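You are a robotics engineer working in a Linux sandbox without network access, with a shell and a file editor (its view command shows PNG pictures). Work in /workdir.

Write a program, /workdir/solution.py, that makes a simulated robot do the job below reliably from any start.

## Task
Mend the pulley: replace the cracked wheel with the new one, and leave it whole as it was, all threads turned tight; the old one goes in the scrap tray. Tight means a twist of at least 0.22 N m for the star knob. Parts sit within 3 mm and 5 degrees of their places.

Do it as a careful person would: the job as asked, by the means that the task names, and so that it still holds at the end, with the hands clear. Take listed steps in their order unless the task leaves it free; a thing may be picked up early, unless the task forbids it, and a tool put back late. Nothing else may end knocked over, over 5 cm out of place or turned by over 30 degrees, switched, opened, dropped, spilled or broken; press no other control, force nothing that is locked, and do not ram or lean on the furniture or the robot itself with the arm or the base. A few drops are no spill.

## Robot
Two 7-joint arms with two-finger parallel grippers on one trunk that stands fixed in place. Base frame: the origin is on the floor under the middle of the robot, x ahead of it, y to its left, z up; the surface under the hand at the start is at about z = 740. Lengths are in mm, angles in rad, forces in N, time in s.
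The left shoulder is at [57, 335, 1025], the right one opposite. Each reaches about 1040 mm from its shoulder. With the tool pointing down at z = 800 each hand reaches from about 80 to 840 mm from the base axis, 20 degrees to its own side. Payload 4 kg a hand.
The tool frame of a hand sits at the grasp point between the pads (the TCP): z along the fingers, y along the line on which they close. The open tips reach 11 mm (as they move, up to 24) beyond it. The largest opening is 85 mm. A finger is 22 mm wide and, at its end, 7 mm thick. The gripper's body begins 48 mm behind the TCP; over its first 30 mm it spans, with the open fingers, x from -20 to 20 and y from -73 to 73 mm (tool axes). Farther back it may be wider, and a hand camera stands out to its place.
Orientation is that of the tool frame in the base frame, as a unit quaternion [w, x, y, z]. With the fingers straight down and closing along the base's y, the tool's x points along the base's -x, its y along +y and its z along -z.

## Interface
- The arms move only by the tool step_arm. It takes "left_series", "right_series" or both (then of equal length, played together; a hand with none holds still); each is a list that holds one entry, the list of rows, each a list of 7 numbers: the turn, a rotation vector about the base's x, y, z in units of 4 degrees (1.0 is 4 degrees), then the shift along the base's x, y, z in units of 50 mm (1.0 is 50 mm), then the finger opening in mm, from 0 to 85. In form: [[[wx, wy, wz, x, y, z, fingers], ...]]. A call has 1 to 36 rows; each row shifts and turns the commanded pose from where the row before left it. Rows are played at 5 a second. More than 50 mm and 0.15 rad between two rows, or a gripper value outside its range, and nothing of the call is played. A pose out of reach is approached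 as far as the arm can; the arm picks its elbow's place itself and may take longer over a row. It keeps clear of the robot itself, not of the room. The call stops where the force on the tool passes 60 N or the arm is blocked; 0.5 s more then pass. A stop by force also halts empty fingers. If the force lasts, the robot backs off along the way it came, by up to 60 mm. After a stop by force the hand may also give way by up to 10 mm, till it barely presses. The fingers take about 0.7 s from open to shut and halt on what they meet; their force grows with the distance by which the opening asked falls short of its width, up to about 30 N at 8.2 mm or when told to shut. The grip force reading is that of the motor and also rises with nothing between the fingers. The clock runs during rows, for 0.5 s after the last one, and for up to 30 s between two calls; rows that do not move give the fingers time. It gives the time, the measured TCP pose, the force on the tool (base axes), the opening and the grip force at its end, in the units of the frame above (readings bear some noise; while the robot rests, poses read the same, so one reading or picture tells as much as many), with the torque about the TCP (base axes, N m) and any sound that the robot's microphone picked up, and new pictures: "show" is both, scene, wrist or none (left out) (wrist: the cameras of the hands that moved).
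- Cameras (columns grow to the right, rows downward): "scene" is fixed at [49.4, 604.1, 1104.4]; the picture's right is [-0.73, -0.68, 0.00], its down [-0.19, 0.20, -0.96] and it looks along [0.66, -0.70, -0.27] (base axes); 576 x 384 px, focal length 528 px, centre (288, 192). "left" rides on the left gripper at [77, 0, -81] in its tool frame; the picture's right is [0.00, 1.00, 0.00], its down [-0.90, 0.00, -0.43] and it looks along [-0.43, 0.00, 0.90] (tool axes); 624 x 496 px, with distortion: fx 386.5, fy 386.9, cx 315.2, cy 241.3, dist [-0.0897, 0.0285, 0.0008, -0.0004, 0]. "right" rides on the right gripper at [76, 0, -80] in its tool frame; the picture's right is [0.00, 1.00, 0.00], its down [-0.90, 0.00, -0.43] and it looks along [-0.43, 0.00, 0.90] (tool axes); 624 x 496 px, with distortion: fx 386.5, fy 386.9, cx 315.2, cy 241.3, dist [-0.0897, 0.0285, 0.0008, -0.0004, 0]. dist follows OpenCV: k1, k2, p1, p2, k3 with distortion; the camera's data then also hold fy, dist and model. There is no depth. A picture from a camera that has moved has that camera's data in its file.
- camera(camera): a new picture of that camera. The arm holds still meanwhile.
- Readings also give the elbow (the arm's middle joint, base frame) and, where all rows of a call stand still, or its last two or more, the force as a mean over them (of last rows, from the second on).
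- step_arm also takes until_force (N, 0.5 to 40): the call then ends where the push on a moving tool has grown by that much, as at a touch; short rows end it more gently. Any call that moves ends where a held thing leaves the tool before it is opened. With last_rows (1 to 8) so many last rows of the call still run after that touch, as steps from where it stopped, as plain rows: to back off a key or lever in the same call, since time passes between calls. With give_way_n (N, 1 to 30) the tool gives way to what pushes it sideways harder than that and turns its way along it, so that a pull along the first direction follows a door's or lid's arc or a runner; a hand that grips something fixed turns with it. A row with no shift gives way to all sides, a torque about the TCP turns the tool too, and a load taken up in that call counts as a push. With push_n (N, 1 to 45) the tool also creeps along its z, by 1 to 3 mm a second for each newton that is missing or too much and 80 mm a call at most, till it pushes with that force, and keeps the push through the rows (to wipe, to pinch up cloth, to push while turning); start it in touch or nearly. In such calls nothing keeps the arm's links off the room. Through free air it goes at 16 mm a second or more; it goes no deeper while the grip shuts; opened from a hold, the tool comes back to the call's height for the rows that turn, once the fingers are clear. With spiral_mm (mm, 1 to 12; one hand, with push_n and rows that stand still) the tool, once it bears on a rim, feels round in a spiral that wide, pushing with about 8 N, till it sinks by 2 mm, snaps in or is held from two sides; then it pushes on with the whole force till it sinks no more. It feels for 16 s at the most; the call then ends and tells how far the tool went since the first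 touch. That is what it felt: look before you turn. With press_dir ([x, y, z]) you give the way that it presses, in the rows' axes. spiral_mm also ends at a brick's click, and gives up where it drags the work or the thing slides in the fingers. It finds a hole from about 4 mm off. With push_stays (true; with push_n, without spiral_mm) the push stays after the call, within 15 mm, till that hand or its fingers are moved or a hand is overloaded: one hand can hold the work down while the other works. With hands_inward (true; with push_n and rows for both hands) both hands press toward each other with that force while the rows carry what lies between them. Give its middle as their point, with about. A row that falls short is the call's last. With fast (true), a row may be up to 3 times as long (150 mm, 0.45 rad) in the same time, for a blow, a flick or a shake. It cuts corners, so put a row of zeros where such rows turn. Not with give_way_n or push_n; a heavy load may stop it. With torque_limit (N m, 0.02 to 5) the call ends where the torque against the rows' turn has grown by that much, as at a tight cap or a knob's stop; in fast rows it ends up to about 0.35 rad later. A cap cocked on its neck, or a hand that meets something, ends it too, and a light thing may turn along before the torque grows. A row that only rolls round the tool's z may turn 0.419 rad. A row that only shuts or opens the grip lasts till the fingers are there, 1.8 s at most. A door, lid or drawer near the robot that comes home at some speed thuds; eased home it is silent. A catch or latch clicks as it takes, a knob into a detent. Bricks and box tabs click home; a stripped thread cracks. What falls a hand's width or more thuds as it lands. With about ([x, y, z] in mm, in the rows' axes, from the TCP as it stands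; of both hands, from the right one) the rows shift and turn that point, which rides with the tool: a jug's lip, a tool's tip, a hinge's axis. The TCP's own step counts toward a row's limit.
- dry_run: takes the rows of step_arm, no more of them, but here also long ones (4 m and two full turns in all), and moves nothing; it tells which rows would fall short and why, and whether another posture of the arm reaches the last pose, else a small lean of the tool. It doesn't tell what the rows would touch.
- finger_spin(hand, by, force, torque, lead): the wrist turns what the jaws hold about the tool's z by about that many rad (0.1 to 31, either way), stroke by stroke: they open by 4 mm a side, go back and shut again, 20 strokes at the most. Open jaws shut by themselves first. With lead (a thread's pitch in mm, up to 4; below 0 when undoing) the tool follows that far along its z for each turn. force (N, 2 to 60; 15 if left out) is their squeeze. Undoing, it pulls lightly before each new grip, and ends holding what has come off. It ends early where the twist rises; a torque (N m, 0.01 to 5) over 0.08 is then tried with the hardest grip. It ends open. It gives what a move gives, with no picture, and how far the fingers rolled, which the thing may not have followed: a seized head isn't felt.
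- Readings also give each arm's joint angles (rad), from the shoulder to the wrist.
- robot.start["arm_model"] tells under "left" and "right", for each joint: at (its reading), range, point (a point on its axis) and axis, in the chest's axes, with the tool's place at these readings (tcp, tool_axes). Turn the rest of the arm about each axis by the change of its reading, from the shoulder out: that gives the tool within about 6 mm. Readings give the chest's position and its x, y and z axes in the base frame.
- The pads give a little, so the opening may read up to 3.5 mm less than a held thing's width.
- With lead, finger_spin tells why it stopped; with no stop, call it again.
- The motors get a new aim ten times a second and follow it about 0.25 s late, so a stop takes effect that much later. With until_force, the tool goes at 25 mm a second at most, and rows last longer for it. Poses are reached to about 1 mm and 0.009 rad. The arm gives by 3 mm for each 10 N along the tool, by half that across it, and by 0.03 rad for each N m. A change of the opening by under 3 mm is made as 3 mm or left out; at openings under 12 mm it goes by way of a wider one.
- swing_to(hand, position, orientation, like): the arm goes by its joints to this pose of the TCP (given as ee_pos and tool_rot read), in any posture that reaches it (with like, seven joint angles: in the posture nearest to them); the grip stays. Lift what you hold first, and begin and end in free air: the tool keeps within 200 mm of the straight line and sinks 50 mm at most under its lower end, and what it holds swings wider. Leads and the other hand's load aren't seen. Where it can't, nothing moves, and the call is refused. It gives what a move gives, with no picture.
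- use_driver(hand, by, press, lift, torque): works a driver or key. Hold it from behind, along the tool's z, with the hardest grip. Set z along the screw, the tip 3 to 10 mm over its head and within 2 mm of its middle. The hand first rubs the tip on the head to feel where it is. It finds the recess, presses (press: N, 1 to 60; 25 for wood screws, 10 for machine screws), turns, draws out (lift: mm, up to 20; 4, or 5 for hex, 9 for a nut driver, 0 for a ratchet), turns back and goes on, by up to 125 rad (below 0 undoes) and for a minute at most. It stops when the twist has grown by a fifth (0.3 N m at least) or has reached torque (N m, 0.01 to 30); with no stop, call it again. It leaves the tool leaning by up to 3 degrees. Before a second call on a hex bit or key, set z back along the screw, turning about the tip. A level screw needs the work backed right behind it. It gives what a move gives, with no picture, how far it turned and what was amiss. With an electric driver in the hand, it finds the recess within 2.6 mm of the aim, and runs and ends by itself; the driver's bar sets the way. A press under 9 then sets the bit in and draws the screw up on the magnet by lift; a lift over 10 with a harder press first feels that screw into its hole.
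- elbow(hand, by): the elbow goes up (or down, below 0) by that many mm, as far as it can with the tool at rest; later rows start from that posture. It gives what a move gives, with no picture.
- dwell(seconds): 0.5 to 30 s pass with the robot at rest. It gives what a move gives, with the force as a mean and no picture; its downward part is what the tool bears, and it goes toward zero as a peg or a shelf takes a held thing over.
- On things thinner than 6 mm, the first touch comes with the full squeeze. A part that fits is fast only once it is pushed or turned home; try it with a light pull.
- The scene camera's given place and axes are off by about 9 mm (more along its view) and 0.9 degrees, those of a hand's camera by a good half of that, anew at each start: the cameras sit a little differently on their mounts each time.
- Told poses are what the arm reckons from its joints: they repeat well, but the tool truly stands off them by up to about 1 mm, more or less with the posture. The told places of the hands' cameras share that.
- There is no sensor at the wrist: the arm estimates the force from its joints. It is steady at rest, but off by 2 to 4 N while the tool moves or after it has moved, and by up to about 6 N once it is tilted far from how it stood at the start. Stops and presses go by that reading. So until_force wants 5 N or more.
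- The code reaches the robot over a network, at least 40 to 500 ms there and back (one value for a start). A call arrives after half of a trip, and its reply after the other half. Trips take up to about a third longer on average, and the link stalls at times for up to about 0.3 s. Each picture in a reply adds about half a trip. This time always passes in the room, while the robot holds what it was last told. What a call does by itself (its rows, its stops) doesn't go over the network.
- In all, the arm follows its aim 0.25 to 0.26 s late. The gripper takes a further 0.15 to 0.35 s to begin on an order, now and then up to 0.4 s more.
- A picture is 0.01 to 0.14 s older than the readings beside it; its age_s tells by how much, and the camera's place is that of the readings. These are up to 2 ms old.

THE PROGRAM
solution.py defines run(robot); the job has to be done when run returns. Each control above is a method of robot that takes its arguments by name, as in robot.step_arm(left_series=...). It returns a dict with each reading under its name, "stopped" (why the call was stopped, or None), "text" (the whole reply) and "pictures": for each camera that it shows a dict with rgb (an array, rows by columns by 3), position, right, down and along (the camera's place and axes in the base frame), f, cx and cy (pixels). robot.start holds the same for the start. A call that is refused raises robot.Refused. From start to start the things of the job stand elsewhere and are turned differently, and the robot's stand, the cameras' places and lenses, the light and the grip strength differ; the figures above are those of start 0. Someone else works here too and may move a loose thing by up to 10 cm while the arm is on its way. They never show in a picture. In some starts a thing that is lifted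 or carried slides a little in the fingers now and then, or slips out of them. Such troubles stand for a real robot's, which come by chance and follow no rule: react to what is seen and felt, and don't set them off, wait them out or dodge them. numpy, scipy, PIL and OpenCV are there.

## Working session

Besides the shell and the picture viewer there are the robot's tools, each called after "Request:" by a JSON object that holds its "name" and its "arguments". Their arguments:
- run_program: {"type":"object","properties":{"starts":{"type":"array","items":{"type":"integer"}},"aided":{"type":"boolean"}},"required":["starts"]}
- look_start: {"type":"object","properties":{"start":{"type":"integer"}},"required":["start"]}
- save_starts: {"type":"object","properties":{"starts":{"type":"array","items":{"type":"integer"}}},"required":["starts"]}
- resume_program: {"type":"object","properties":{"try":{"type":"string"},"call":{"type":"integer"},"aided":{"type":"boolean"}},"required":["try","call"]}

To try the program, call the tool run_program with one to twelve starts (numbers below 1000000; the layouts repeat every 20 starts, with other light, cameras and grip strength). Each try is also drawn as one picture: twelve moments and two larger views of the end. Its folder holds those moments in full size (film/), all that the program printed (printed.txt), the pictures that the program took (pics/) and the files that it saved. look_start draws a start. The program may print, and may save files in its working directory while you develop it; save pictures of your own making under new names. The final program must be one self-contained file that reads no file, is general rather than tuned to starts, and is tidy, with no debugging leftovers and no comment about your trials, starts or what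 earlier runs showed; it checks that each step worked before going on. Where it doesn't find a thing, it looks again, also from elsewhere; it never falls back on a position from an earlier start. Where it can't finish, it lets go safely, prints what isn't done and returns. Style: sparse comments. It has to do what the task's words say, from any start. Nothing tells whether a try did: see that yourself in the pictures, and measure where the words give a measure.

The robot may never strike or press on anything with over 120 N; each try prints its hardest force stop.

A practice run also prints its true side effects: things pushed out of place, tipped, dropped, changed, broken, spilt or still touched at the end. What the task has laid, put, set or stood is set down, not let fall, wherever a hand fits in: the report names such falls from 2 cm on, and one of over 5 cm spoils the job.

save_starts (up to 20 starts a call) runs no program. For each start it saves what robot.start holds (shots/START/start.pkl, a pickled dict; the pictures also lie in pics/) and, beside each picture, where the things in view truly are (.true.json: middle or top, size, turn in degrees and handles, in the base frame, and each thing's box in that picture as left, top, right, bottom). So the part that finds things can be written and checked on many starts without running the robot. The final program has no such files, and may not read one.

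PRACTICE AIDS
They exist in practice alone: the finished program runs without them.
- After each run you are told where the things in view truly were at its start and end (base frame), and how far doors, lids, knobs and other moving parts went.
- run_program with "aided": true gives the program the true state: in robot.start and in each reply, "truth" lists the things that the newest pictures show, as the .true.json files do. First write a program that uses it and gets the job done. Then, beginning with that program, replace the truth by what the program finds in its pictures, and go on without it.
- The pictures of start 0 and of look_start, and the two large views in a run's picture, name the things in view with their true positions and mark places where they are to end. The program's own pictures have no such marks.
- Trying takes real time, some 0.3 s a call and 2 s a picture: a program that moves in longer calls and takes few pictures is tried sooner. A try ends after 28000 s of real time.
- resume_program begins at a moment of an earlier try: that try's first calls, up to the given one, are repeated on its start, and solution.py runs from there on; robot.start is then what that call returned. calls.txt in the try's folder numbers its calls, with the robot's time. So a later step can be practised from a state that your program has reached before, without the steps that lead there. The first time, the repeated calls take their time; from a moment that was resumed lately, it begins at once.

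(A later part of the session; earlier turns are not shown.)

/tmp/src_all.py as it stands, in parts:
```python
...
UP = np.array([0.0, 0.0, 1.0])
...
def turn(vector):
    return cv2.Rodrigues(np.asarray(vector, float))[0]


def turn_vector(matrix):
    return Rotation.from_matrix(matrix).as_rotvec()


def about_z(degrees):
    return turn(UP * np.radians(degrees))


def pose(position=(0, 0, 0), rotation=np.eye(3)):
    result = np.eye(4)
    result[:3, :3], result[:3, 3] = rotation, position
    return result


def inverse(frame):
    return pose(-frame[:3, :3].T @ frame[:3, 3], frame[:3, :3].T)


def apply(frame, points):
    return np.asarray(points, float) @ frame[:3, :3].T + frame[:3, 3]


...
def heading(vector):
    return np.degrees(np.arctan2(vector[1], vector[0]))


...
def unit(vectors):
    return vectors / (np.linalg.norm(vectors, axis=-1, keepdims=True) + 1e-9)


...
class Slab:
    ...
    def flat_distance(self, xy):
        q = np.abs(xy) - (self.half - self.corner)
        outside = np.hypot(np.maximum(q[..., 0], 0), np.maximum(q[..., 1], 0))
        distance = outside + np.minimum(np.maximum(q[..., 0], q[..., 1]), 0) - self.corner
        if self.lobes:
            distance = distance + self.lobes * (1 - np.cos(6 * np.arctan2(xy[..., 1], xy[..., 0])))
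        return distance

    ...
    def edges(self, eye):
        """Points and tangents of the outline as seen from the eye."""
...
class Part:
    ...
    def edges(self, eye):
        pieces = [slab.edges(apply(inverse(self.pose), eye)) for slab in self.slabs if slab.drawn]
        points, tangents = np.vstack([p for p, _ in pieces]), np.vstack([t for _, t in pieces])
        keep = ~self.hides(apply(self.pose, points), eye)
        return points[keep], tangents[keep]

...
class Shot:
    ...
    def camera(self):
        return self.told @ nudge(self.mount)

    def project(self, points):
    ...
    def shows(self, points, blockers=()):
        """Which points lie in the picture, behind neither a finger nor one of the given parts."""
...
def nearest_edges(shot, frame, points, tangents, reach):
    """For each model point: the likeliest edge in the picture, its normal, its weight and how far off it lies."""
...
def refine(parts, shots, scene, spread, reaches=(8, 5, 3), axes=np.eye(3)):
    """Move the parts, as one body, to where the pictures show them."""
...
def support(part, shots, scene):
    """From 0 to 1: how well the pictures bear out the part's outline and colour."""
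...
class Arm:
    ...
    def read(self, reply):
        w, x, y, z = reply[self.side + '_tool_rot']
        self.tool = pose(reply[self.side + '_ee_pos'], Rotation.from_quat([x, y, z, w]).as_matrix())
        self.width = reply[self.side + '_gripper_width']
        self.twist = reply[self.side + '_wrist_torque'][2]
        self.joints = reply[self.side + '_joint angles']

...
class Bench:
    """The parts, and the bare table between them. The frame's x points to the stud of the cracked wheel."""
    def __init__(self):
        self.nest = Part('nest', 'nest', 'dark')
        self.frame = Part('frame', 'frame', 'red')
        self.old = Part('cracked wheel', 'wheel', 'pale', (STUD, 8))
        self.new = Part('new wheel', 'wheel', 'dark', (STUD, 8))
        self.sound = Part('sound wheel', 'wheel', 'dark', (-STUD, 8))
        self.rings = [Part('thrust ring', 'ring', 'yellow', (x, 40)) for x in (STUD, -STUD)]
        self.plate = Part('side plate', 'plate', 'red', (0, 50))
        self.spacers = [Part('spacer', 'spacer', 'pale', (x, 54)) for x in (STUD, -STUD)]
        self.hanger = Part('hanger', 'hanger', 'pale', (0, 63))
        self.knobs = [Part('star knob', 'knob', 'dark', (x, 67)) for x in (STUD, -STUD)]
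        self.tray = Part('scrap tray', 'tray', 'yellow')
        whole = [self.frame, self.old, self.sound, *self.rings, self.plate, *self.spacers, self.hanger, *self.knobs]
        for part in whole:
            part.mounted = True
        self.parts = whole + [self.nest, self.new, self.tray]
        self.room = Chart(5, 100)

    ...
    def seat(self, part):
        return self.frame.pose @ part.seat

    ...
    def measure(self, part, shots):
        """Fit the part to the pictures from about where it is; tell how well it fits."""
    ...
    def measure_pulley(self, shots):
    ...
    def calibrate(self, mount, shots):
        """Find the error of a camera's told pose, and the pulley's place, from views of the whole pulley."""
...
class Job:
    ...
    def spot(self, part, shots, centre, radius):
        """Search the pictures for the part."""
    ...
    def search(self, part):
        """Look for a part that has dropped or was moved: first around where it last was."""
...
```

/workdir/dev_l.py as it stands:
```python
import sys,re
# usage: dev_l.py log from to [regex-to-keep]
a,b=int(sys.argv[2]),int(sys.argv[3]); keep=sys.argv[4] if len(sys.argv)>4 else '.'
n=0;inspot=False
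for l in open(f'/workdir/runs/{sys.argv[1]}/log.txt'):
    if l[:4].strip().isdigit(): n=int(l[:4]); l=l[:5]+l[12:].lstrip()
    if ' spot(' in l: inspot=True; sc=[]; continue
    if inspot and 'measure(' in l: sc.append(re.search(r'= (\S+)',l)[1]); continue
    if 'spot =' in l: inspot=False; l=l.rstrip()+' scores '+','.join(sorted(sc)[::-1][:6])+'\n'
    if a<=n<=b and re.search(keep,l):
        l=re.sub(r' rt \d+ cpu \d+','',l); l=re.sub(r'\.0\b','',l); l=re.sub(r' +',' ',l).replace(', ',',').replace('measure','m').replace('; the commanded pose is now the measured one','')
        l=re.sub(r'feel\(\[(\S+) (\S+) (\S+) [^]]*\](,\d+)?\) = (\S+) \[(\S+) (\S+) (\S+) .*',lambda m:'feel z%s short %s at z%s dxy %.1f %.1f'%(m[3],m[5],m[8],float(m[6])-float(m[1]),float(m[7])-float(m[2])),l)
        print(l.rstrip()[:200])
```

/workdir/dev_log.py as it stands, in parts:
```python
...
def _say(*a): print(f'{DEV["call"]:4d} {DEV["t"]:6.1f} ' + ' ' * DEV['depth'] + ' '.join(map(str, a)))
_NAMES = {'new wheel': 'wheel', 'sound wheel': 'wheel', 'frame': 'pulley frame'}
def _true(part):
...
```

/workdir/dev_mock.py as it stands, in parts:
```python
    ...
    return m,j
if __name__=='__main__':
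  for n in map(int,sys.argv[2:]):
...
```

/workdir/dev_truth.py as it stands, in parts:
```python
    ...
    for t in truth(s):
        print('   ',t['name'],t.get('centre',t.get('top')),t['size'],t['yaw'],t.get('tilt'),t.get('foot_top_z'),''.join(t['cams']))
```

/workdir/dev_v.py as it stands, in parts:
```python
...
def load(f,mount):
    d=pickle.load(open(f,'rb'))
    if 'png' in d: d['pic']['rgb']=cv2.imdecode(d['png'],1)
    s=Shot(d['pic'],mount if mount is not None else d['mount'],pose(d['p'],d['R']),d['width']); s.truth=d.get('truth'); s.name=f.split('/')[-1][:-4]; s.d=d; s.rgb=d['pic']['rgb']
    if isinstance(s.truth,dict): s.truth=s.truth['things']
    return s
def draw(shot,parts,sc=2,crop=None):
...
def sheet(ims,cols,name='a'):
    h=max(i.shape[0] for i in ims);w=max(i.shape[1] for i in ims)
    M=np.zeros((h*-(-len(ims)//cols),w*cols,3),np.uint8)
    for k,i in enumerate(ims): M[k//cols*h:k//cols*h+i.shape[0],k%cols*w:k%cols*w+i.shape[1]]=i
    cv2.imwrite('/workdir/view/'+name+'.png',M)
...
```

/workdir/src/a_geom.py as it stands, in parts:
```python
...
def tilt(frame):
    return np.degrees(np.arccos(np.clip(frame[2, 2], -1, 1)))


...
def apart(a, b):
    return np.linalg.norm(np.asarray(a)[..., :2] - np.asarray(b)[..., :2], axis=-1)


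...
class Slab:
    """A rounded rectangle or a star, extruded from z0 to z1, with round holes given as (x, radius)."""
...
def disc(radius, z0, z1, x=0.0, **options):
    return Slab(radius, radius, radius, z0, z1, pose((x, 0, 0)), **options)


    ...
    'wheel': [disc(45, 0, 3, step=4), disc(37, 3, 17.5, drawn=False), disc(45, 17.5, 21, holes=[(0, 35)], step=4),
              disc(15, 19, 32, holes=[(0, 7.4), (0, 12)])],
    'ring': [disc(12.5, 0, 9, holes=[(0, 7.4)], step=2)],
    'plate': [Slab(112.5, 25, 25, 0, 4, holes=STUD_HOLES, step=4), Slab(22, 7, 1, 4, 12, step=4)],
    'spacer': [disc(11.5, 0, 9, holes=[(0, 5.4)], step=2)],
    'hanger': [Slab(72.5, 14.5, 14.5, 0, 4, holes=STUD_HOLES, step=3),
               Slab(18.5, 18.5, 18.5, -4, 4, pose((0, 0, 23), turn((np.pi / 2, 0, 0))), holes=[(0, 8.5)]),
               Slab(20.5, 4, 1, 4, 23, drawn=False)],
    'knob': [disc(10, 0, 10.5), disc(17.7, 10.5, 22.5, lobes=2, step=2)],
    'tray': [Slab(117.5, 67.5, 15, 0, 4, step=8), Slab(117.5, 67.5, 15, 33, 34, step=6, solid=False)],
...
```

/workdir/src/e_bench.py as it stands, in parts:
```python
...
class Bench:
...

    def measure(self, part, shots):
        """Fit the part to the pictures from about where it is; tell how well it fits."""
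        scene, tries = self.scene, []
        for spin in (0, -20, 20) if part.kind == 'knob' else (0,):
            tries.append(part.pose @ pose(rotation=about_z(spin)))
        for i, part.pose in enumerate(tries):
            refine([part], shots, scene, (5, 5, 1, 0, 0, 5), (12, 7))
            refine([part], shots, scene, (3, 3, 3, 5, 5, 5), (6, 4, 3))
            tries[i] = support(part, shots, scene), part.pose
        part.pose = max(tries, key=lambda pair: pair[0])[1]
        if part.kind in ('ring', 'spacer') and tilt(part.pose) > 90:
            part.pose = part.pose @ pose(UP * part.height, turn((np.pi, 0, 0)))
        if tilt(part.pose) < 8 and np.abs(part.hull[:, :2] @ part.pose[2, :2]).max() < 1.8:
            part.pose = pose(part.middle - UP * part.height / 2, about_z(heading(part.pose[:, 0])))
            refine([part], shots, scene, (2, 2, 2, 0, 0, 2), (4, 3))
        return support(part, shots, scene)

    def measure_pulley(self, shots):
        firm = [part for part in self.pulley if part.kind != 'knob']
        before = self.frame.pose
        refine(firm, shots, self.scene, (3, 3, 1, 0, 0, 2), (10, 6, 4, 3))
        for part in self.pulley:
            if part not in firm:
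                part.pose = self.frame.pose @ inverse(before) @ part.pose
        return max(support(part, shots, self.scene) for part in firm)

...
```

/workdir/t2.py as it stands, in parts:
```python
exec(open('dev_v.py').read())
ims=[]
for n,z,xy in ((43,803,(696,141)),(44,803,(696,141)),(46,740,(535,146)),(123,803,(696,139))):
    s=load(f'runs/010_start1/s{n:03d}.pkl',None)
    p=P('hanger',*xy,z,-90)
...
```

View /workdir/view/a.png

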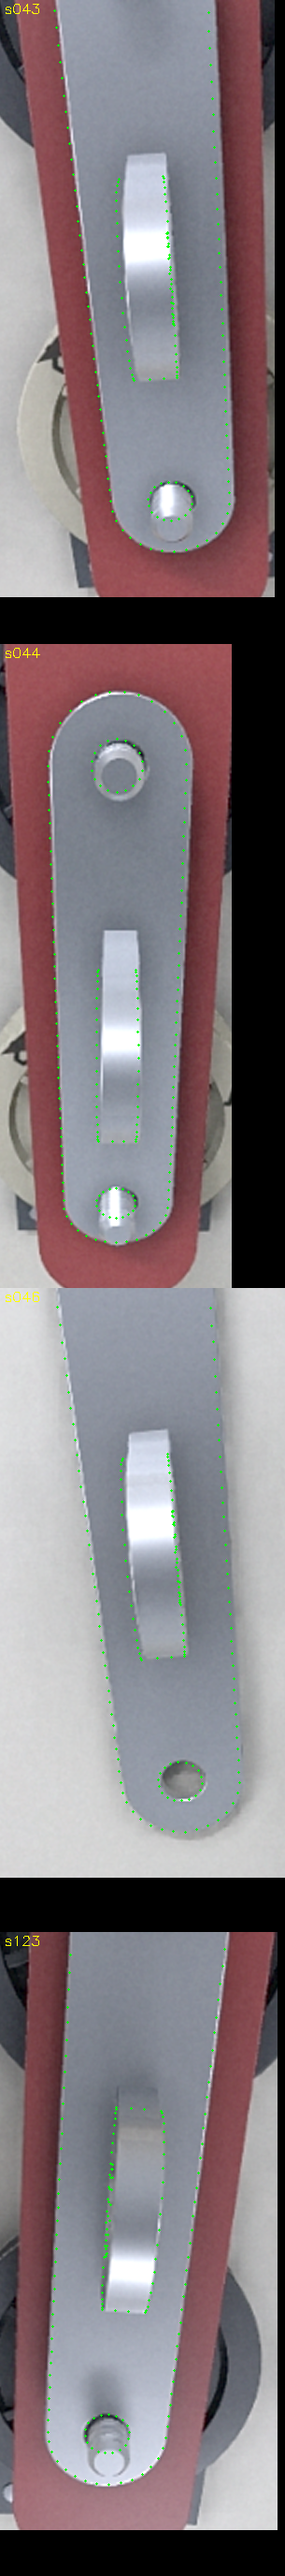

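```bash
cd /workdir && cat > dev_dims.py <<'EOF'
exec(open('dev_v.py').read())
import scipy.sparse as sp, scipy.sparse.linalg as spl
NAMES={'new wheel':'wheel','sound wheel':'wheel','frame':'pulley frame'}
def true_scene(s):
    """parts at true poses where truth agrees with belief; others as believed (flag .good)"""
    b=Bench(); out=[]
    for i,(p,(name,kind,tint,ps,mounted,lost)) in enumerate(zip(b.parts,s.d['parts'])):
        p.pose,p.mounted,p.lost,p.good,p.idx=ps,mounted,lost,False,i
        p.belief=ps
        if lost or ps is None: continue
        out.append(p)
        if s.d['load']==i: continue
        ts=[t for t in s.truth if t['name']==NAMES.get(name,name)]
        if kind=='nest': p.good=True; continue
        if not ts: continue
        t=min(ts,key=lambda t:np.linalg.norm(p.middle-t['centre']))
        if np.linalg.norm(p.middle-t['centre'])>7 or t['tilt']>0: continue
        z=t['foot_top_z'][0]
        zs=[740,744,740+p.seat[2,3]]+([816] if kind=='knob' else [])
        z0=min(zs,key=lambda v:abs(v-z))
        if abs(z0-z)>0.5: continue
        h=heading(ps[:,0])
        if not p.round: h=t['yaw']+(90 if kind=='tray' else 0); h+=180*round((heading(ps[:,0])-h)/180)
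        p.pose=pose((*t['centre'][:2],z0),about_z(h)); p.good=True
    s.bench=b
    return out
def dims(items):
    rows=[];keys={};prior={}
    for si,(run,sh,parts) in enumerate(items):
        eye=sh.camera[:3,3]; m=sh.mount
        for p in parts:
            if not p.good or np.linalg.norm(p.middle-eye)>(330 if p.kind!='tray' else 450): continue
            inst=(run,sh.d['side'],p.idx,si//1)
            for k,sl in enumerate(p.slabs):
                if not sl.drawn: continue
                pts,tan=sl.edges(apply(inverse(p.pose),eye)); w=apply(p.pose,pts)
                keep=sh.shows(w,parts)
                if not keep.any(): continue
                pts,tan,w=pts[keep],tan[keep],w[keep]
                f,ac,wt,miss=nearest_edges(sh,p.pose,pts,tan,4)
                loc=apply(sl.back,pts); Rw=(p.pose@sl.frame)[:3,:3]
                fd=sl.flat_distance(loc[:,:2])
                n=np.c_[(sl.flat_distance(loc[:,:2]+[.01,0])-fd)/.01,(sl.flat_distance(loc[:,:2]+[0,.01])-fd)/.01,fd*0]
                cat=np.array(['r']*len(pts),object)
                if sl.half[0]!=sl.half[1]: cat[:]=np.where(np.abs(n[:,0])>.7,'a','b')
                for x,r in sl.holes:
                    h=np.abs(np.hypot(loc[:,0]-x,loc[:,1])-r)<.01; cat[h]='h%g'%r; n[h]=unit(np.c_[loc[h,0]-x,loc[h,1],0*loc[h,0]])
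                u=sh.project(w)
                d=lambda v:((sh.project(w+.1*v)-u)*ac).sum(1)/.1
                dr,dz,dx,dy=d(n@Rw.T),d(Rw[:,2]),d(np.array([1,0,0])),d(np.array([0,1,0]))
                dZ=d(UP); dh=d(np.cross(UP,w-p.at)*np.pi/180)
                dm=[]
                for a in range(6):
                    m[a]+=.01; dm.append(((sh.project(w)-u)*ac).sum(1)/.01); m[a]-=.01
                kk=k if p.kind not in('frame','nest') else (k-3 if k>3 else k)*(p.kind=='frame')
                for i in range(len(pts)):
                    e={(p.kind,kk,cat[i]):dr[i],('_',inst,'x'):dx[i],('_',inst,'y'):dy[i],('_',inst,'h'):dh[i],('_',(si,),'z'):dZ[i]*.4}
                    for a in range(6): e[('_m',run+sh.d['side'],a)]=dm[a][i]
                    if abs(loc[i,2]-sl.z0)<.01: e[(p.kind,kk,'z0=%g'%sl.z0)]=dz[i]*ZW
                    if abs(loc[i,2]-sl.z1)<.01: e[(p.kind,kk,'z1=%g'%sl.z1)]=dz[i]*ZW
                    for key in e: keys.setdefault(key,len(keys))
                    rows.append((e,miss[i],wt[i]))
    A=sp.lil_matrix((len(rows),len(keys)))
    for i,(e,_,_) in enumerate(rows):
        for key,v in e.items(): A[i,keys[key]]=v
    A=A.tocsr()
    b=np.array([r[1] for r in rows]);t=np.array([r[2] for r in rows]);x=np.zeros(len(keys))
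    for sc in (3,2,1,.7,.5,.5,.5):
        w=t/(1+((A@x-b)/sc)**2); H=(A.T@sp.diags(w)@A).toarray()+np.eye(len(keys))*8; x=np.linalg.solve(H,A.T@(w*b))
    sd=np.sqrt(np.diag(np.linalg.inv(H)))
    last=None
    for key in sorted((k for k in keys if k[0]!='_'),key=str):
        if key[:2]!=last: print('\n',key[0],key[1],end=': ')
        k=ZW if str(key[2]).startswith('z') else 1
        last=key[:2]; print('%s %+.2f(%.2f)'%(key[2],k*x[keys[key]],k*sd[keys[key]]),end='  ')
    print()
ZW=1
if __name__=='__main__':
    items=[]
    for run in ('010_start0','010_start1','010_start15','010_start16'):
        fs=sorted(glob.glob(f'runs/{run}/s*.pkl')); mounts={}
        for f in fs:
            d=pickle.load(open(f,'rb')); mounts[d['side']]=d['mount']
        for f in fs[1:]:
            s=load(f,None); s.mount=mounts[s.d['side']]
            if s.d['load'] is not None and abs(s.tool[2,3]-930)>5: continue
            parts=true_scene(s)
            for p in parts:
                if p.good and np.linalg.norm(p.middle-s.camera[:3,3])<450: refine([p],[s],parts,(1,1,0,0,0,1),(6,4))
            items.append((run,s,parts))
    print(len(items)); dims(items)
EOF
time python3 dev_dims.py
```

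```text
bash:  2749 Killed                     python3 dev_dims.py

real	1m1.024s
user	0m53.579s
sys	0m3.897s
```

```bash
cd /workdir && free -m | head -2 && python3 - <<'EOF'
s=open('dev_dims.py').read()
s=s.replace("H=(A.T@sp.diags(w)@A).toarray()+np.eye(len(keys))*8; x=np.linalg.solve(H,A.T@(w*b))","H=(A.T@sp.diags(w)@A+sp.eye(len(keys))*8).tocsc(); x=spl.spsolve(H,A.T@(w*b))")
s=s.replace("sd=np.sqrt(np.diag(np.linalg.inv(H)))","sd=H.diagonal()**-.5")
s=s.replace("    items=[]\n    for run in (","  def gen():\n    for run in (").replace("items.append((run,s,parts))","yield (run,s,parts)").replace("    print(len(items)); dims(items)","  dims(gen())")
s=s.replace("rows.append((e,miss[i],wt[i]))","rows.append(((np.array([keys[q] for q in e],'i'),np.array(list(e.values()),'f')),miss[i],wt[i]))")
s=s.replace("""    A=sp.lil_matrix((len(rows),len(keys)))
    for i,(e,_,_) in enumerate(rows):
        for key,v in e.items(): A[i,keys[key]]=v
    A=A.tocsr()
""","""    A=sp.csr_matrix((np.concatenate([r[0][1] for r in rows]).astype('d'),np.concatenate([r[0][0] for r in rows]),np.r_[0,np.cumsum([len(r[0][0]) for r in rows])]),shape=(len(rows),len(keys)))
""")
open('dev_dims.py','w').write(s)
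EOF
time python3 dev_dims.py
```

```text
               total        used        free      shared  buff/cache   available
Mem:            3984         232        3855          13          42        3752

 _m 010_start0left: 0 -0.08(0.00)  1 -0.32(0.00)  2 +0.05(0.01)  3 -0.07(0.00)  4 +0.03(0.00)  5 -0.07(0.00)  
 _m 010_start0right: 0 +0.12(0.01)  1 -0.07(0.01)  2 -0.10(0.03)  3 -0.03(0.00)  4 -0.03(0.00)  5 +0.03(0.01)  
 _m 010_start15left: 0 -0.12(0.03)  1 -0.05(0.03)  2 -0.04(0.08)  3 -0.01(0.01)  4 +0.04(0.01)  5 -0.01(0.02)  
 _m 010_start15right: 0 +0.13(0.01)  1 -0.13(0.01)  2 -0.06(0.02)  3 -0.04(0.00)  4 -0.04(0.00)  5 +0.03(0.01)  
 _m 010_start16left: 0 -0.01(0.18)  1 +0.03(0.23)  2 -0.08(0.29)  3 -0.06(0.07)  4 -0.02(0.04)  5 -0.05(0.10)  
 _m 010_start16right: 0 -0.05(0.01)  1 -0.16(0.01)  2 -0.03(0.02)  3 -0.04(0.00)  4 +0.01(0.00)  5 +0.00(0.01)  
 _m 010_start1left: 0 -0.01(0.00)  1 -0.18(0.00)  2 +0.01(0.01)  3 -0.05(0.00)  4 +0.00(0.00)  5 +0.00(0.00)  
 _m 010_start1right: 0 +0.05(0.01)  1 -0.08(0.01)  2 +0.16(0.03)  3 -0.02(0.00)  4 -0.01(0.00)  5 -0.02(0.01)  
 frame 0: b -0.10(0.01)  z0=0 -0.04(0.04)  z1=4 -0.24(0.08)  
 frame 1: r -0.03(0.04)  z0=4 +0.54(0.27)  z1=8 -0.01(0.27)  
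 frame 2: r +0.07(0.02)  z0=8 +0.01(0.28)  z1=50 -0.22(0.12)  
 frame 3: r -0.04(0.01)  z0=50 +0.56(0.08)  z1=78 -0.25(0.04)  
 hanger 0: a +0.42(0.02)  b +0.51(0.00)  h5.4 -0.04(0.02)  z0=0 +1.29(0.02)  z1=4 -0.61(0.02)  
 hanger 1: h8.5 -0.17(0.02)  r -0.14(0.02)  z0=-4 +0.13(0.01)  z1=4 -0.06(0.01)  
 knob 0: r -0.03(0.02)  z0=0 +0.47(0.03)  
 knob 1: r +0.04(0.00)  z0=10.5 +0.09(0.02)  z1=22.5 -0.36(0.01)  
 nest 0: a -0.14(0.01)  b +0.02(0.01)  z0=0 +0.02(0.03)  z1=5 +0.33(0.02)  
 plate 0: a +0.05(0.01)  b -0.09(0.00)  h5.4 +0.02(0.02)  z0=0 +0.18(0.02)  z1=4 -0.14(0.01)  
 plate 1: a -0.10(0.04)  b +0.01(0.02)  z0=4 +1.00(0.05)  z1=12 -0.50(0.05)  
 ring 0: h7.4 -0.10(0.02)  r +0.19(0.01)  z0=0 -0.07(0.04)  z1=9 +0.00(0.03)  
 spacer 0: h5.4 -0.18(0.01)  r +0.37(0.01)  z0=0 +0.32(0.03)  z1=9 -0.05(0.02)  
 tray 0: a +0.39(0.07)  b -0.38(0.02)  z0=0 -0.34(0.03)  z1=4 -0.24(0.09)  
 tray 1: a -0.08(0.03)  b +0.45(0.02)  z0=33 +0.75(0.03)  z1=34 -0.24(0.04)  
 wheel 0: r -0.12(0.01)  z0=0 -0.06(0.02)  z1=3 +1.11(0.19)  
 wheel 2: h35 +0.02(0.01)  r -0.08(0.00)  z0=17.5 -0.18(0.02)  z1=21 +0.25(0.01)  
 wheel 3: h12 -0.01(0.02)  h7.4 -0.06(0.03)  r +0.03(0.01)  z1=32 -0.69(0.03)  
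real	0m53.436s
user	0m48.631s
sys	0m0.893s
```

```bash
cd /workdir && python3 - <<'EOF'
s=open('src/a_geom.py').read()
s=s.replace("disc(12.5, 0, 9, holes=[(0, 7.4)], step=2)","disc(12.7, 0, 9, holes=[(0, 7.3)], step=2)")
s=s.replace("disc(11.5, 0, 9, holes=[(0, 5.4)], step=2)","disc(11.9, 0, 9, holes=[(0, 5.25)], step=2)")
s=s.replace("Slab(72.5, 14.5, 14.5, 0, 4,","Slab(73, 15, 15, 0, 4,")
s=s.replace("disc(17.7, 10.5, 22.5,","disc(17.7, 10.5, 22.1,")
s=s.replace("disc(15, 19, 32,","disc(15, 19, 31.5,")
open('src/a_geom.py','w').write(s)
EOF
cat > dev_replay.py <<'EOF'
exec(open('dev_dims.py').read().split('def dims')[0])
import re,collections
def calls(run):
    inspot=False
    for l in open(f'runs/{run}/log.txt'):
        if ' spot(' in l: inspot=True
        if 'spot =' in l: inspot=False
        m=re.search(r' measure\(<(.*?)([AB]?)>, \((.*?)\)\)',l)
        if m and not inspot: yield m[1],m[2],[int(x[1:]) for x in m[3].split(',')]
def setup(run,name,ab,ns):
    shots=[load(f'runs/{run}/s{n:03d}.pkl',None) for n in ns]
    true_scene(shots[-1]); b=shots[-1].bench
    p=[q for q in b.parts if q.name==name and (not ab or (q.seat[0,3]>0)==(ab=='A'))][0]
    tp=p.pose if p.good else None
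    for q in b.parts: q.pose=q.belief
    return b,p,shots,tp
if __name__=='__main__':
  res=collections.defaultdict(list)
  for run in sys.argv[2:]:
    for name,ab,ns in calls(run):
        if not re.search(sys.argv[1],name): continue
        b,p,shots,tp=setup(run,name,ab,ns)
        if tp is None: continue
        p.mounted=False
        if apart(p.at,b.frame.at)<73: b.measure_pulley(shots)
        f=b.measure(p,shots); e=p.at-tp[:3,3]
        res[name,tp[2,3]>745].append('%.2f z%+.1f d%.1f%s'%(f,e[2],np.hypot(*e[:2]),' t%.1f'%tilt(p.pose) if tilt(p.pose)>.1 else ''))
  for k in sorted(res): print(k,' | '.join(res[k]))
EOF
time python3 dev_replay.py . 010_start0 010_start1 010_start15 010_start16
```

```text
('cracked wheel', np.False_) 0.71 z+0.4 d0.9 | 0.70 z+0.2 d0.4
('cracked wheel', np.True_) 0.65 z+0.3 d0.7 | 0.59 z+0.7 d0.7
('hanger', np.False_) 0.48 z+0.3 d0.7 | 0.39 z+0.9 d1.3 | 0.49 z-1.5 d1.7 | 0.43 z+0.1 d2.0 | 0.67 z-1.9 d0.9 | 0.61 z-1.0 d0.8
('hanger', np.True_) 0.53 z+2.7 d0.3 t2.6 | 0.52 z+0.0 d1.0 | 0.57 z-0.1 d1.2 | 0.52 z-0.2 d1.0 | 0.59 z-0.1 d0.9 | 0.54 z-0.4 d1.5 | 0.43 z+1.1 d1.3 t3.3 | 0.58 z-0.4 d0.4 | 0.83 z-0.5 d0.8 | 0.76 z-0.4 d0.4 | 0.81 z-0.6 d0.4 | 0.78 z-0.8 d1.0
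('new wheel', np.False_) 0.39 z-1.6 d1.9 t6.2 | 0.51 z+0.7 d1.0 | 0.82 z+0.4 d1.2
('new wheel', np.True_) 0.54 z+0.2 d1.4 | 0.75 z+0.6 d0.8
('scrap tray', np.False_) 0.49 z-0.9 d2.9 t1.5 | 0.58 z-1.4 d3.8 t2.8
('side plate', np.False_) 0.66 z+0.7 d1.1 | 0.62 z+0.6 d1.1 | 0.81 z+0.0 d1.2 | 0.84 z-0.1 d1.4
('side plate', np.True_) 0.44 z+0.7 d0.2 | 0.45 z+0.5 d0.5 | 0.72 z-0.6 d0.9 | 0.71 z-0.5 d0.8
('spacer', np.False_) 0.58 z-0.2 d0.9 | 0.58 z+1.3 d1.4 | 0.72 z-1.1 d1.5 | 0.57 z-0.4 d1.4 | 0.82 z-0.7 d0.4 | 0.80 z+0.1 d0.9 | 0.82 z-0.3 d1.2 | 0.79 z-0.5 d1.0
('spacer', np.True_) 0.71 z+0.9 d0.9 | 0.54 z+1.3 d1.4 | 0.58 z+1.9 d0.7 | 0.58 z+1.9 d1.0 | 0.87 z+0.1 d1.0 | 0.83 z+0.3 d1.0 | 0.85 z+0.1 d1.1 | 0.85 z+0.5 d0.8
('star knob', np.False_) 0.63 z+0.5 d0.8 | 0.54 z-0.1 d0.9 | 0.77 z+0.4 d1.2 | 0.68 z+0.7 d1.3 | 0.69 z-0.1 d1.6 | 0.59 z+0.7 d0.4 | 0.84 z+0.5 d0.6 | 0.83 z+0.1 d0.8 | 0.74 z-0.1 d0.8 | 0.80 z+0.5 d0.2
('star knob', np.True_) 0.66 z-0.6 d0.7 | 0.67 z+0.1 d0.3 | 0.60 z+0.2 d0.3 | 0.69 z-0.6 d1.0 | 0.67 z+0.2 d1.2 | 0.58 z-0.7 d1.5 | 0.54 z-1.2 d1.0 | 0.60 z+0.1 d0.9 | 0.57 z-1.4 d0.8 | 0.61 z-2.2 d2.1 | 0.61 z-1.0 d1.5 | 0.70 z-0.9 d1.1 | 0.73 z-0.9 d0.9 | 0.76 z-0.2 d0.7 | 0.73 z-0.7 d0.8 | 0.77 z-0.2 d0.8 | 0.74 z-0.5 d0.9 | 0.78 z+0.0 d0.6 | 0.74 z-0.4 d0.5 | 0.76 z-0.4 d0.8 | 0.79 z-0.4 d0.6 | 0.68 z-1.0 d1.3 | 0.78 z+0.1 d0.8 | 0.75 z+0.1 d0.3 | 0.72 z-0.5 d0.5 | 0.68 z-0.4 d0.5 | 0.78 z-0.1 d0.2 | 0.72 z-0.2 d0.7 | 0.72 z+0.4 d0.8 | 0.69 z-0.3 d0.3 | 0.66 z+0.5 d0.8 | 0.72 z-0.3 d0.3 | 0.62 z+0.9 d0.6 | 0.73 z-0.1 d0.5 | 0.65 z-0.7 d0.6 | 0.66 z-0.5 d0.6 | 0.66 z-0.6 d0.7 | 0.68 z-0.4 d1.1 | 0.73 z-0.8 d0.7 | 0.76 z-0.0 d0.6 | 0.71 z-0.5 d0.3 | 0.71 z-0.9 d1.1
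('thrust ring', np.False_) 0.55 z-0.8 d1.0 | 0.57 z+0.6 d0.8 | 0.75 z-0.7 d0.8 | 0.76 z-0.4 d0.5
('thrust ring', np.True_) 0.55 z-0.1 d1.0 | 0.56 z+2.1 d1.3 | 0.77 z-0.5 d1.2 | 0.71 z+0.3 d0.8
real	0m33.589s
user	0m32.599s
sys	0m0.229s
```

```bash
cd /workdir && cat > t2.py <<'EOF'
exec(open('dev_replay.py').read().split("if __name__")[0])
ims=[]
run='010_start0'
for name,ab,ns in calls(run):
    if name not in('hanger','new wheel'): continue
    b,p,shots,tp=setup(run,name,ab,ns)
    if tp is None: continue
    p.mounted=False
    if apart(p.at,b.frame.at)<73: b.measure_pulley(shots)
    f=b.measure(p,shots)
    if tilt(p.pose)>1:
        print(ns,name,shots[0].mount,[s.d['pic'].get('age_s') for s in shots])
        ims+=[draw(s,b.scene,1.3,(60,0,564,400)) for s in shots]
sheet(ims,2)
EOF
python3 t2.py
```

```text
[37, 38] hanger [-0.77  7.12 -2.09  0.3  -0.23 -0.2 ] [0.122, 0.115]
[73, 74] new wheel [-0.77  7.12 -2.09  0.3  -0.23 -0.2 ] [0.123, 0.103]
[148, 149] hanger [-0.77  7.12 -2.09  0.3  -0.23 -0.2 ] [0.12, 0.124]
```

View /workdir/view/a.png

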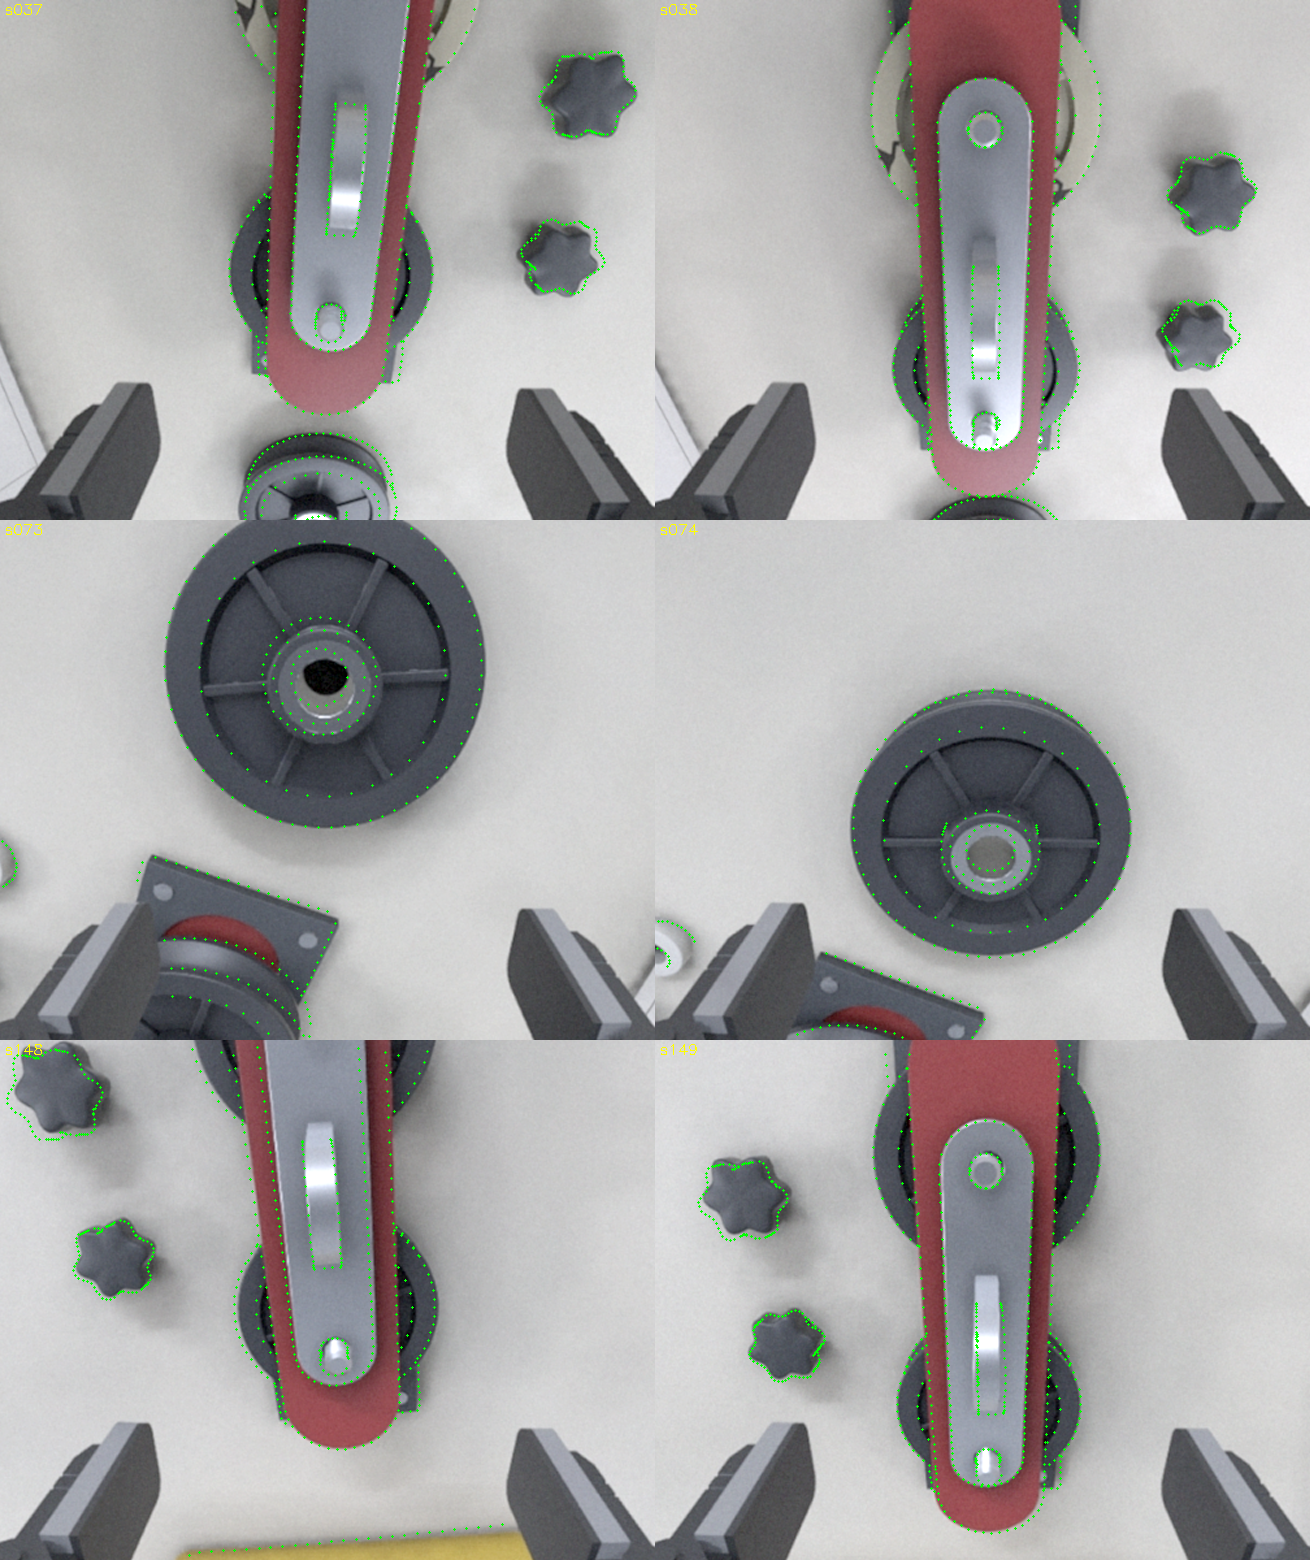

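```bash
cd /workdir && cat > t2.py <<'EOF'
exec(open('dev_v.py').read())
for run in ('010_start0','010_start1','010_start15','010_start16'):
    out={}
    for f in sorted(glob.glob(f'runs/{run}/s*.pkl')):
        d=pickle.load(open(f,'rb')); T=pose(d['p'],d['R']); p=d['pic']
        C=inverse(T)@pose(p['position'],np.column_stack([p[k] for k in('right','down','along')]))
        out.setdefault(d['side'],[]).append(np.r_[C[:3,3],np.degrees(turn_vector(C[:3,:3])),p['age_s']])
    for k,v in out.items():
        v=np.array(v); print(run,k,len(v),np.median(v,0),'sd',v.std(0),'max',np.abs(v-np.median(v,0)).max(0))
EOF
python3 t2.py; head -30 runs/010_start0/calls.txt | cut -c1-120; sed -n 20,30p runs/010_start1/calls.txt | cut -c1-120
```

```text
010_start0 left 172 [ 77.49   0.98 -82.12 -20.04 -19.97  88.37   0.12] sd [0.19 0.23 0.22 0.1  0.11 0.05 0.01] max [0.69 1.33 0.99 0.27 0.22 0.12 0.02]
010_start0 right 19 [ 77.05   1.02 -80.24 -20.03 -19.9   88.4    0.11] sd [0.23 0.36 0.25 0.1  0.1  0.06 0.01] max [0.66 1.16 0.51 0.2  0.18 0.13 0.02]
010_start1 left 145 [ 77.5    0.99 -82.09 -20.01 -20.04  88.41   0.04] sd [0.33 0.24 0.3  0.08 0.1  0.06 0.01] max [1.08 0.71 0.94 0.19 0.25 0.13 0.02]
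010_start1 right 13 [ 77.95   1.03 -81.76 -20.05 -19.93  88.41   0.04] sd [0.33 0.31 0.33 0.09 0.12 0.06 0.01] max [0.73 0.59 0.72 0.21 0.26 0.13 0.01]
010_start15 left 7 [ 77.42   1.   -82.04 -20.06 -19.99  88.41   0.04] sd [0.28 0.21 0.12 0.1  0.06 0.04 0.01] max [0.71 0.38 0.24 0.15 0.11 0.07 0.02]
010_start15 right 22 [ 77.82   1.18 -81.76 -20.   -20.04  88.38   0.04] sd [0.22 0.21 0.3  0.08 0.06 0.06 0.01] max [0.55 0.4  0.64 0.22 0.18 0.13 0.02]
010_start16 left 7 [ 77.56   1.08 -82.29 -20.01 -19.98  88.4    0.04] sd [0.31 0.24 0.17 0.07 0.04 0.03 0.01] max [0.79 0.45 0.33 0.13 0.07 0.07 0.02]
010_start16 right 26 [ 77.92   1.2  -81.7  -19.97 -19.98  88.35   0.03] sd [0.25 0.25 0.2  0.08 0.06 0.05 0.01] max [0.71 0.51 0.49 0.15 0.14 0.12 0.02]
1 5.8 s step_arm
2 8.2 s step_arm
3 8.4 s camera
4 11.2 s step_arm
5 11.3 s camera
6 15.0 s step_arm
7 15.1 s camera
8 19.0 s step_arm
9 19.1 s camera
10 22.8 s step_arm
11 22.9 s camera
12 26.5 s step_arm
13 26.6 s camera
14 28.9 s step_arm
15 29.0 s camera
16 34.1 s step_arm
17 40.1 s step_arm
18 40.2 s camera
19 43.9 s step_arm
20 44.0 s camera
21 47.7 s step_arm
22 47.8 s camera
23 51.5 s step_arm
24 51.6 s camera
25 55.2 s step_arm
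26 55.3 s camera
27 57.7 s step_arm
28 57.8 s camera
29 65.2 s step_arm
30 70.7 s step_arm
20 54.4 s step_arm
21 54.8 s camera
22 58.8 s step_arm
23 59.3 s camera
24 62.1 s step_arm
25 62.6 s camera
26 68.3 s step_arm
27 75.1 s step_arm
28 75.6 s camera
29 79.7 s step_arm
30 80.2 s camera
```

```bash
cd /workdir && python3 - <<'EOF'
s=open('src/e_bench.py').read()
a=s.index("    def measure(self, part, shots):"); b=s.index("    def measure_pulley")
s=s[:a]+'''    def measure(self, part, shots):
        """Fit the part to the pictures from about where it is; tell how well it fits."""
        scene, start, tries = self.scene, part.pose, []
        for spin in (0, -20, 20) if part.kind == 'knob' else (0,):
            part.pose = start @ pose(rotation=about_z(spin))
            refine([part], shots, scene, (5, 5, 0.3, 0, 0, 5), (14, 9, 6))
            rough = part.pose
            if part is not self.tray:
                refine([part], shots, scene, (3, 3, 3, 5, 5, 5), (6, 4, 3))
                if part.height < 10 and tilt(part.pose) > 90:
                    part.pose = part.pose @ pose(UP * part.height, turn((np.pi, 0, 0)))
                if tilt(part.pose) > max(2, 110 / part.length):
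                    tries.append((support(part, shots, scene) - 0.08, part.pose))
            for frame in (rough, part.pose):
                if tilt(frame) < 12:
                    part.pose = pose(apply(frame, UP * part.height) - UP * part.height, about_z(heading(frame[:, 0])))
                    refine([part], shots, scene, (3, 3, 2, 0, 0, 3), (7, 5, 3))
                    tries.append((support(part, shots, scene), part.pose))
        part.pose = max(tries, key=lambda pair: pair[0])[1]
        return support(part, shots, scene)

'''+s[b:]
open('src/e_bench.py','w').write(s)
s=open('dev_v.py').read()
s=s.replace("    if isinstance(s.truth,dict)","""    if '010_start0' in f:
        s.told=s.tool@pose([77.49,0.98,-82.12] if d['side']=='left' else [77.05,1.02,-80.24],turn(np.radians([-20.03,-19.97,88.39])))
    if isinstance(s.truth,dict)""")
open('dev_v.py','w').write(s)
EOF
time python3 dev_replay.py . 010_start0 010_start1 010_start15 010_start16
```

```text
('cracked wheel', np.False_) 0.74 z+0.3 d1.1 | 0.70 z+0.2 d0.4
('cracked wheel', np.True_) 0.67 z+0.2 d1.0 | 0.59 z+0.7 d0.7
('hanger', np.False_) 0.47 z+0.2 d0.6 | 0.43 z+0.5 d0.7 | 0.49 z-1.6 d1.9 | 0.45 z-0.5 d2.4 | 0.67 z-1.8 d0.9 | 0.61 z-1.0 d0.9
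('hanger', np.True_) 0.52 z+0.1 d0.7 | 0.55 z+0.1 d1.4 | 0.66 z+0.1 d1.3 | 0.62 z-0.3 d1.3 | 0.55 z+0.2 d1.1 | 0.64 z+0.1 d1.5 | 0.47 z-0.3 d1.7 | 0.70 z+0.0 d0.5 | 0.83 z-0.5 d0.8 | 0.76 z-0.4 d0.4 | 0.81 z-0.6 d0.4 | 0.78 z-0.8 d1.0
('new wheel', np.False_) 0.63 z+0.1 d1.5 | 0.53 z+0.0 d1.1 | 0.82 z+0.4 d1.1
('new wheel', np.True_) 0.60 z+0.3 d1.0 | 0.74 z+0.6 d0.8
('scrap tray', np.False_) 0.48 z-1.5 d2.6 | 0.44 z-1.2 d3.1
('side plate', np.False_) 0.54 z+0.6 d0.8 | 0.57 z+0.4 d0.6 | 0.81 z-0.0 d1.2 | 0.84 z-0.1 d1.4
('side plate', np.True_) 0.52 z-0.4 d1.0 | 0.51 z+0.2 d0.6 | 0.72 z-0.6 d0.9 | 0.71 z-0.5 d0.8
('spacer', np.False_) 0.50 z-0.6 d1.3 | 0.60 z-0.4 d1.5 | 0.55 z+0.2 d1.5 | 0.55 z-0.0 d0.9 | 0.82 z-0.7 d0.4 | 0.81 z+0.1 d0.9 | 0.82 z-0.3 d1.2 | 0.80 z-0.5 d1.0
('spacer', np.True_) 0.64 z+0.8 d0.7 | 0.69 z+0.7 d0.6 | 0.61 z+1.6 d0.7 | 0.58 z+1.3 d1.0 | 0.88 z+0.1 d1.0 | 0.83 z+0.3 d1.0 | 0.85 z+0.2 d1.1 | 0.85 z+0.5 d0.8
('star knob', np.False_) 0.57 z+0.4 d0.8 | 0.56 z-0.0 d0.9 | 0.85 z+0.1 d1.4 | 0.65 z+0.1 d1.0 | 0.68 z-0.8 d1.4 | 0.58 z+0.2 d0.8 | 0.84 z+0.5 d0.6 | 0.83 z+0.1 d0.8 | 0.75 z-0.0 d0.8 | 0.80 z+0.5 d0.2
('star knob', np.True_) 0.63 z-0.9 d0.5 | 0.67 z-0.8 d0.9 | 0.61 z-0.5 d0.1 | 0.68 z-0.5 d0.6 | 0.57 z+0.4 d0.8 | 0.61 z-0.6 d1.1 | 0.58 z+0.6 d0.3 | 0.56 z+1.6 d1.0 | 0.61 z-1.4 d1.4 | 0.62 z-1.1 d1.3 | 0.64 z-1.4 d1.4 | 0.70 z-0.9 d1.1 | 0.73 z-0.9 d0.9 | 0.76 z-0.2 d0.7 | 0.74 z-0.6 d0.7 | 0.77 z-0.3 d0.8 | 0.74 z-0.5 d0.9 | 0.78 z-0.0 d0.6 | 0.75 z+0.2 d0.2 | 0.76 z-0.4 d0.8 | 0.79 z-0.4 d0.6 | 0.68 z-0.5 d0.9 | 0.78 z+0.1 d0.8 | 0.76 z+0.1 d0.3 | 0.73 z-0.5 d0.5 | 0.68 z-0.4 d0.5 | 0.78 z-0.1 d0.2 | 0.72 z-0.2 d0.7 | 0.72 z+0.3 d0.8 | 0.69 z-0.3 d0.3 | 0.68 z+0.4 d0.8 | 0.73 z-0.3 d0.3 | 0.65 z+0.4 d0.8 | 0.73 z-0.1 d0.5 | 0.66 z+0.0 d0.0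 | 0.66 z-0.3 d0.5 | 0.67 z-0.6 d0.7 | 0.68 z-0.3 d1.0 | 0.73 z-0.8 d0.7 | 0.76 z+0.1 d0.6 | 0.71 z-0.5 d0.3 | 0.71 z-0.9 d1.1
('thrust ring', np.False_) 0.50 z-1.6 d1.0 | 0.66 z-1.0 d0.8 | 0.75 z-0.7 d0.8 | 0.76 z-0.4 d0.5
('thrust ring', np.True_) 0.53 z-1.1 d0.9 | 0.55 z+1.7 d1.3 | 0.78 z-0.6 d1.3 | 0.70 z+0.3 d0.8
real	0m47.090s
user	0m43.543s
sys	0m0.258s
```

```bash
cd /workdir && python3 dev_l.py 010_start16 0 60 | head -20; cat > t2.py <<'EOF'
exec(open('dev_replay.py').read().split("if __name__")[0])
m=np.zeros(6)
shots=[load(f'runs/010_start16/s{n:03d}.pkl',m) for n in range(7,11)]
true_scene(shots[-1]); b=shots[-1].bench
for q in b.parts: q.pose=q.belief
ims=[draw(s,b.scene,0.8) for s in shots]
print(b.calibrate(m,shots),m,b.frame.at)
ims+=[draw(s,b.scene,0.8) for s in shots]
sheet(ims,4)
EOF
python3 t2.py
```

```text
 3 find_pulley() = None [536.3 35 740 h89.7 t0] TRUE [545,40,780] h-90 t0 err [-8.7 -5. -0.5]
 11 calibrate([0. 0. 0. 0. 0. 0.],(#1,#2,#3,#4)) = 0.70 [ 2.86 2.9 8.36 -0.41 0.44 0.17][545.7 40.4 740 h89.8 t0] TRUE [545,40,780] h-90 t0 err [ 0.7 0.4 -0.5]
 24 calibrate([0. 0. 0. 0. 0. 0.],(#7,#8,#9,#10)) = 0.12 [-2.12 -5.03 5.63 -0.17 0.15 0.12][544.5 34.3 740 h-90.2 t0] TRUE [545,40,780] h-90 t0 err [-0.5 -5.7 -0.5]
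 34 calibrate([-2.12 -5.03 5.63 -0.17 0.15 0.12],(#11,#12,#13,#14)) = 0.71 [-0.76 0.76 8.22 -0.09 0.09 0.03][545.3 39.9 740 h-90.1 t0] TRUE [545,40,780] h-90 t0 err [ 0.3 -0.1 -0.5]
 38 spot = True [541.6 -251.1 738.4 h-0.2 t2.9] TRUE [540,-250,757] h-90 t0 err [ 1.8 -1.9 -1.6] scores 0.50,0.50,0.41,0.32,0.23,0.18
 38 spot = True [402.8 172.5 739.2 h4.3 t0] TRUE [403,172,756] h77 t0 err [-0.2 0.5 -0.8] scores 0.63,0.23,0.22,0.18
 38 take_off_knob(<star knobA>)
 38 spin(<star knobA>,1,9)
 42 m_pulley((#17,#18)) = 0.73 [545.2 40.2 740.2 h-90 t0] TRUE [545,40,780] h-90 t0 err [ 0.2 0.2 -0.3]
 42 m(<star knobA>,(#17,#18)) = 0.65 [545.1 -17.4 805.9 h-120.1 t0] TRUE [545,-18,819] h-90 t0 err [ 0.1 0.6 -1.1]
 44 feel z836.9 short 0 at z836.5 dxy 0.0 -0.4
0.12686494712390226 [-1.74 -3.99  5.7   0.03  0.06  0.08] [544.53  34.37 740.  ]
```

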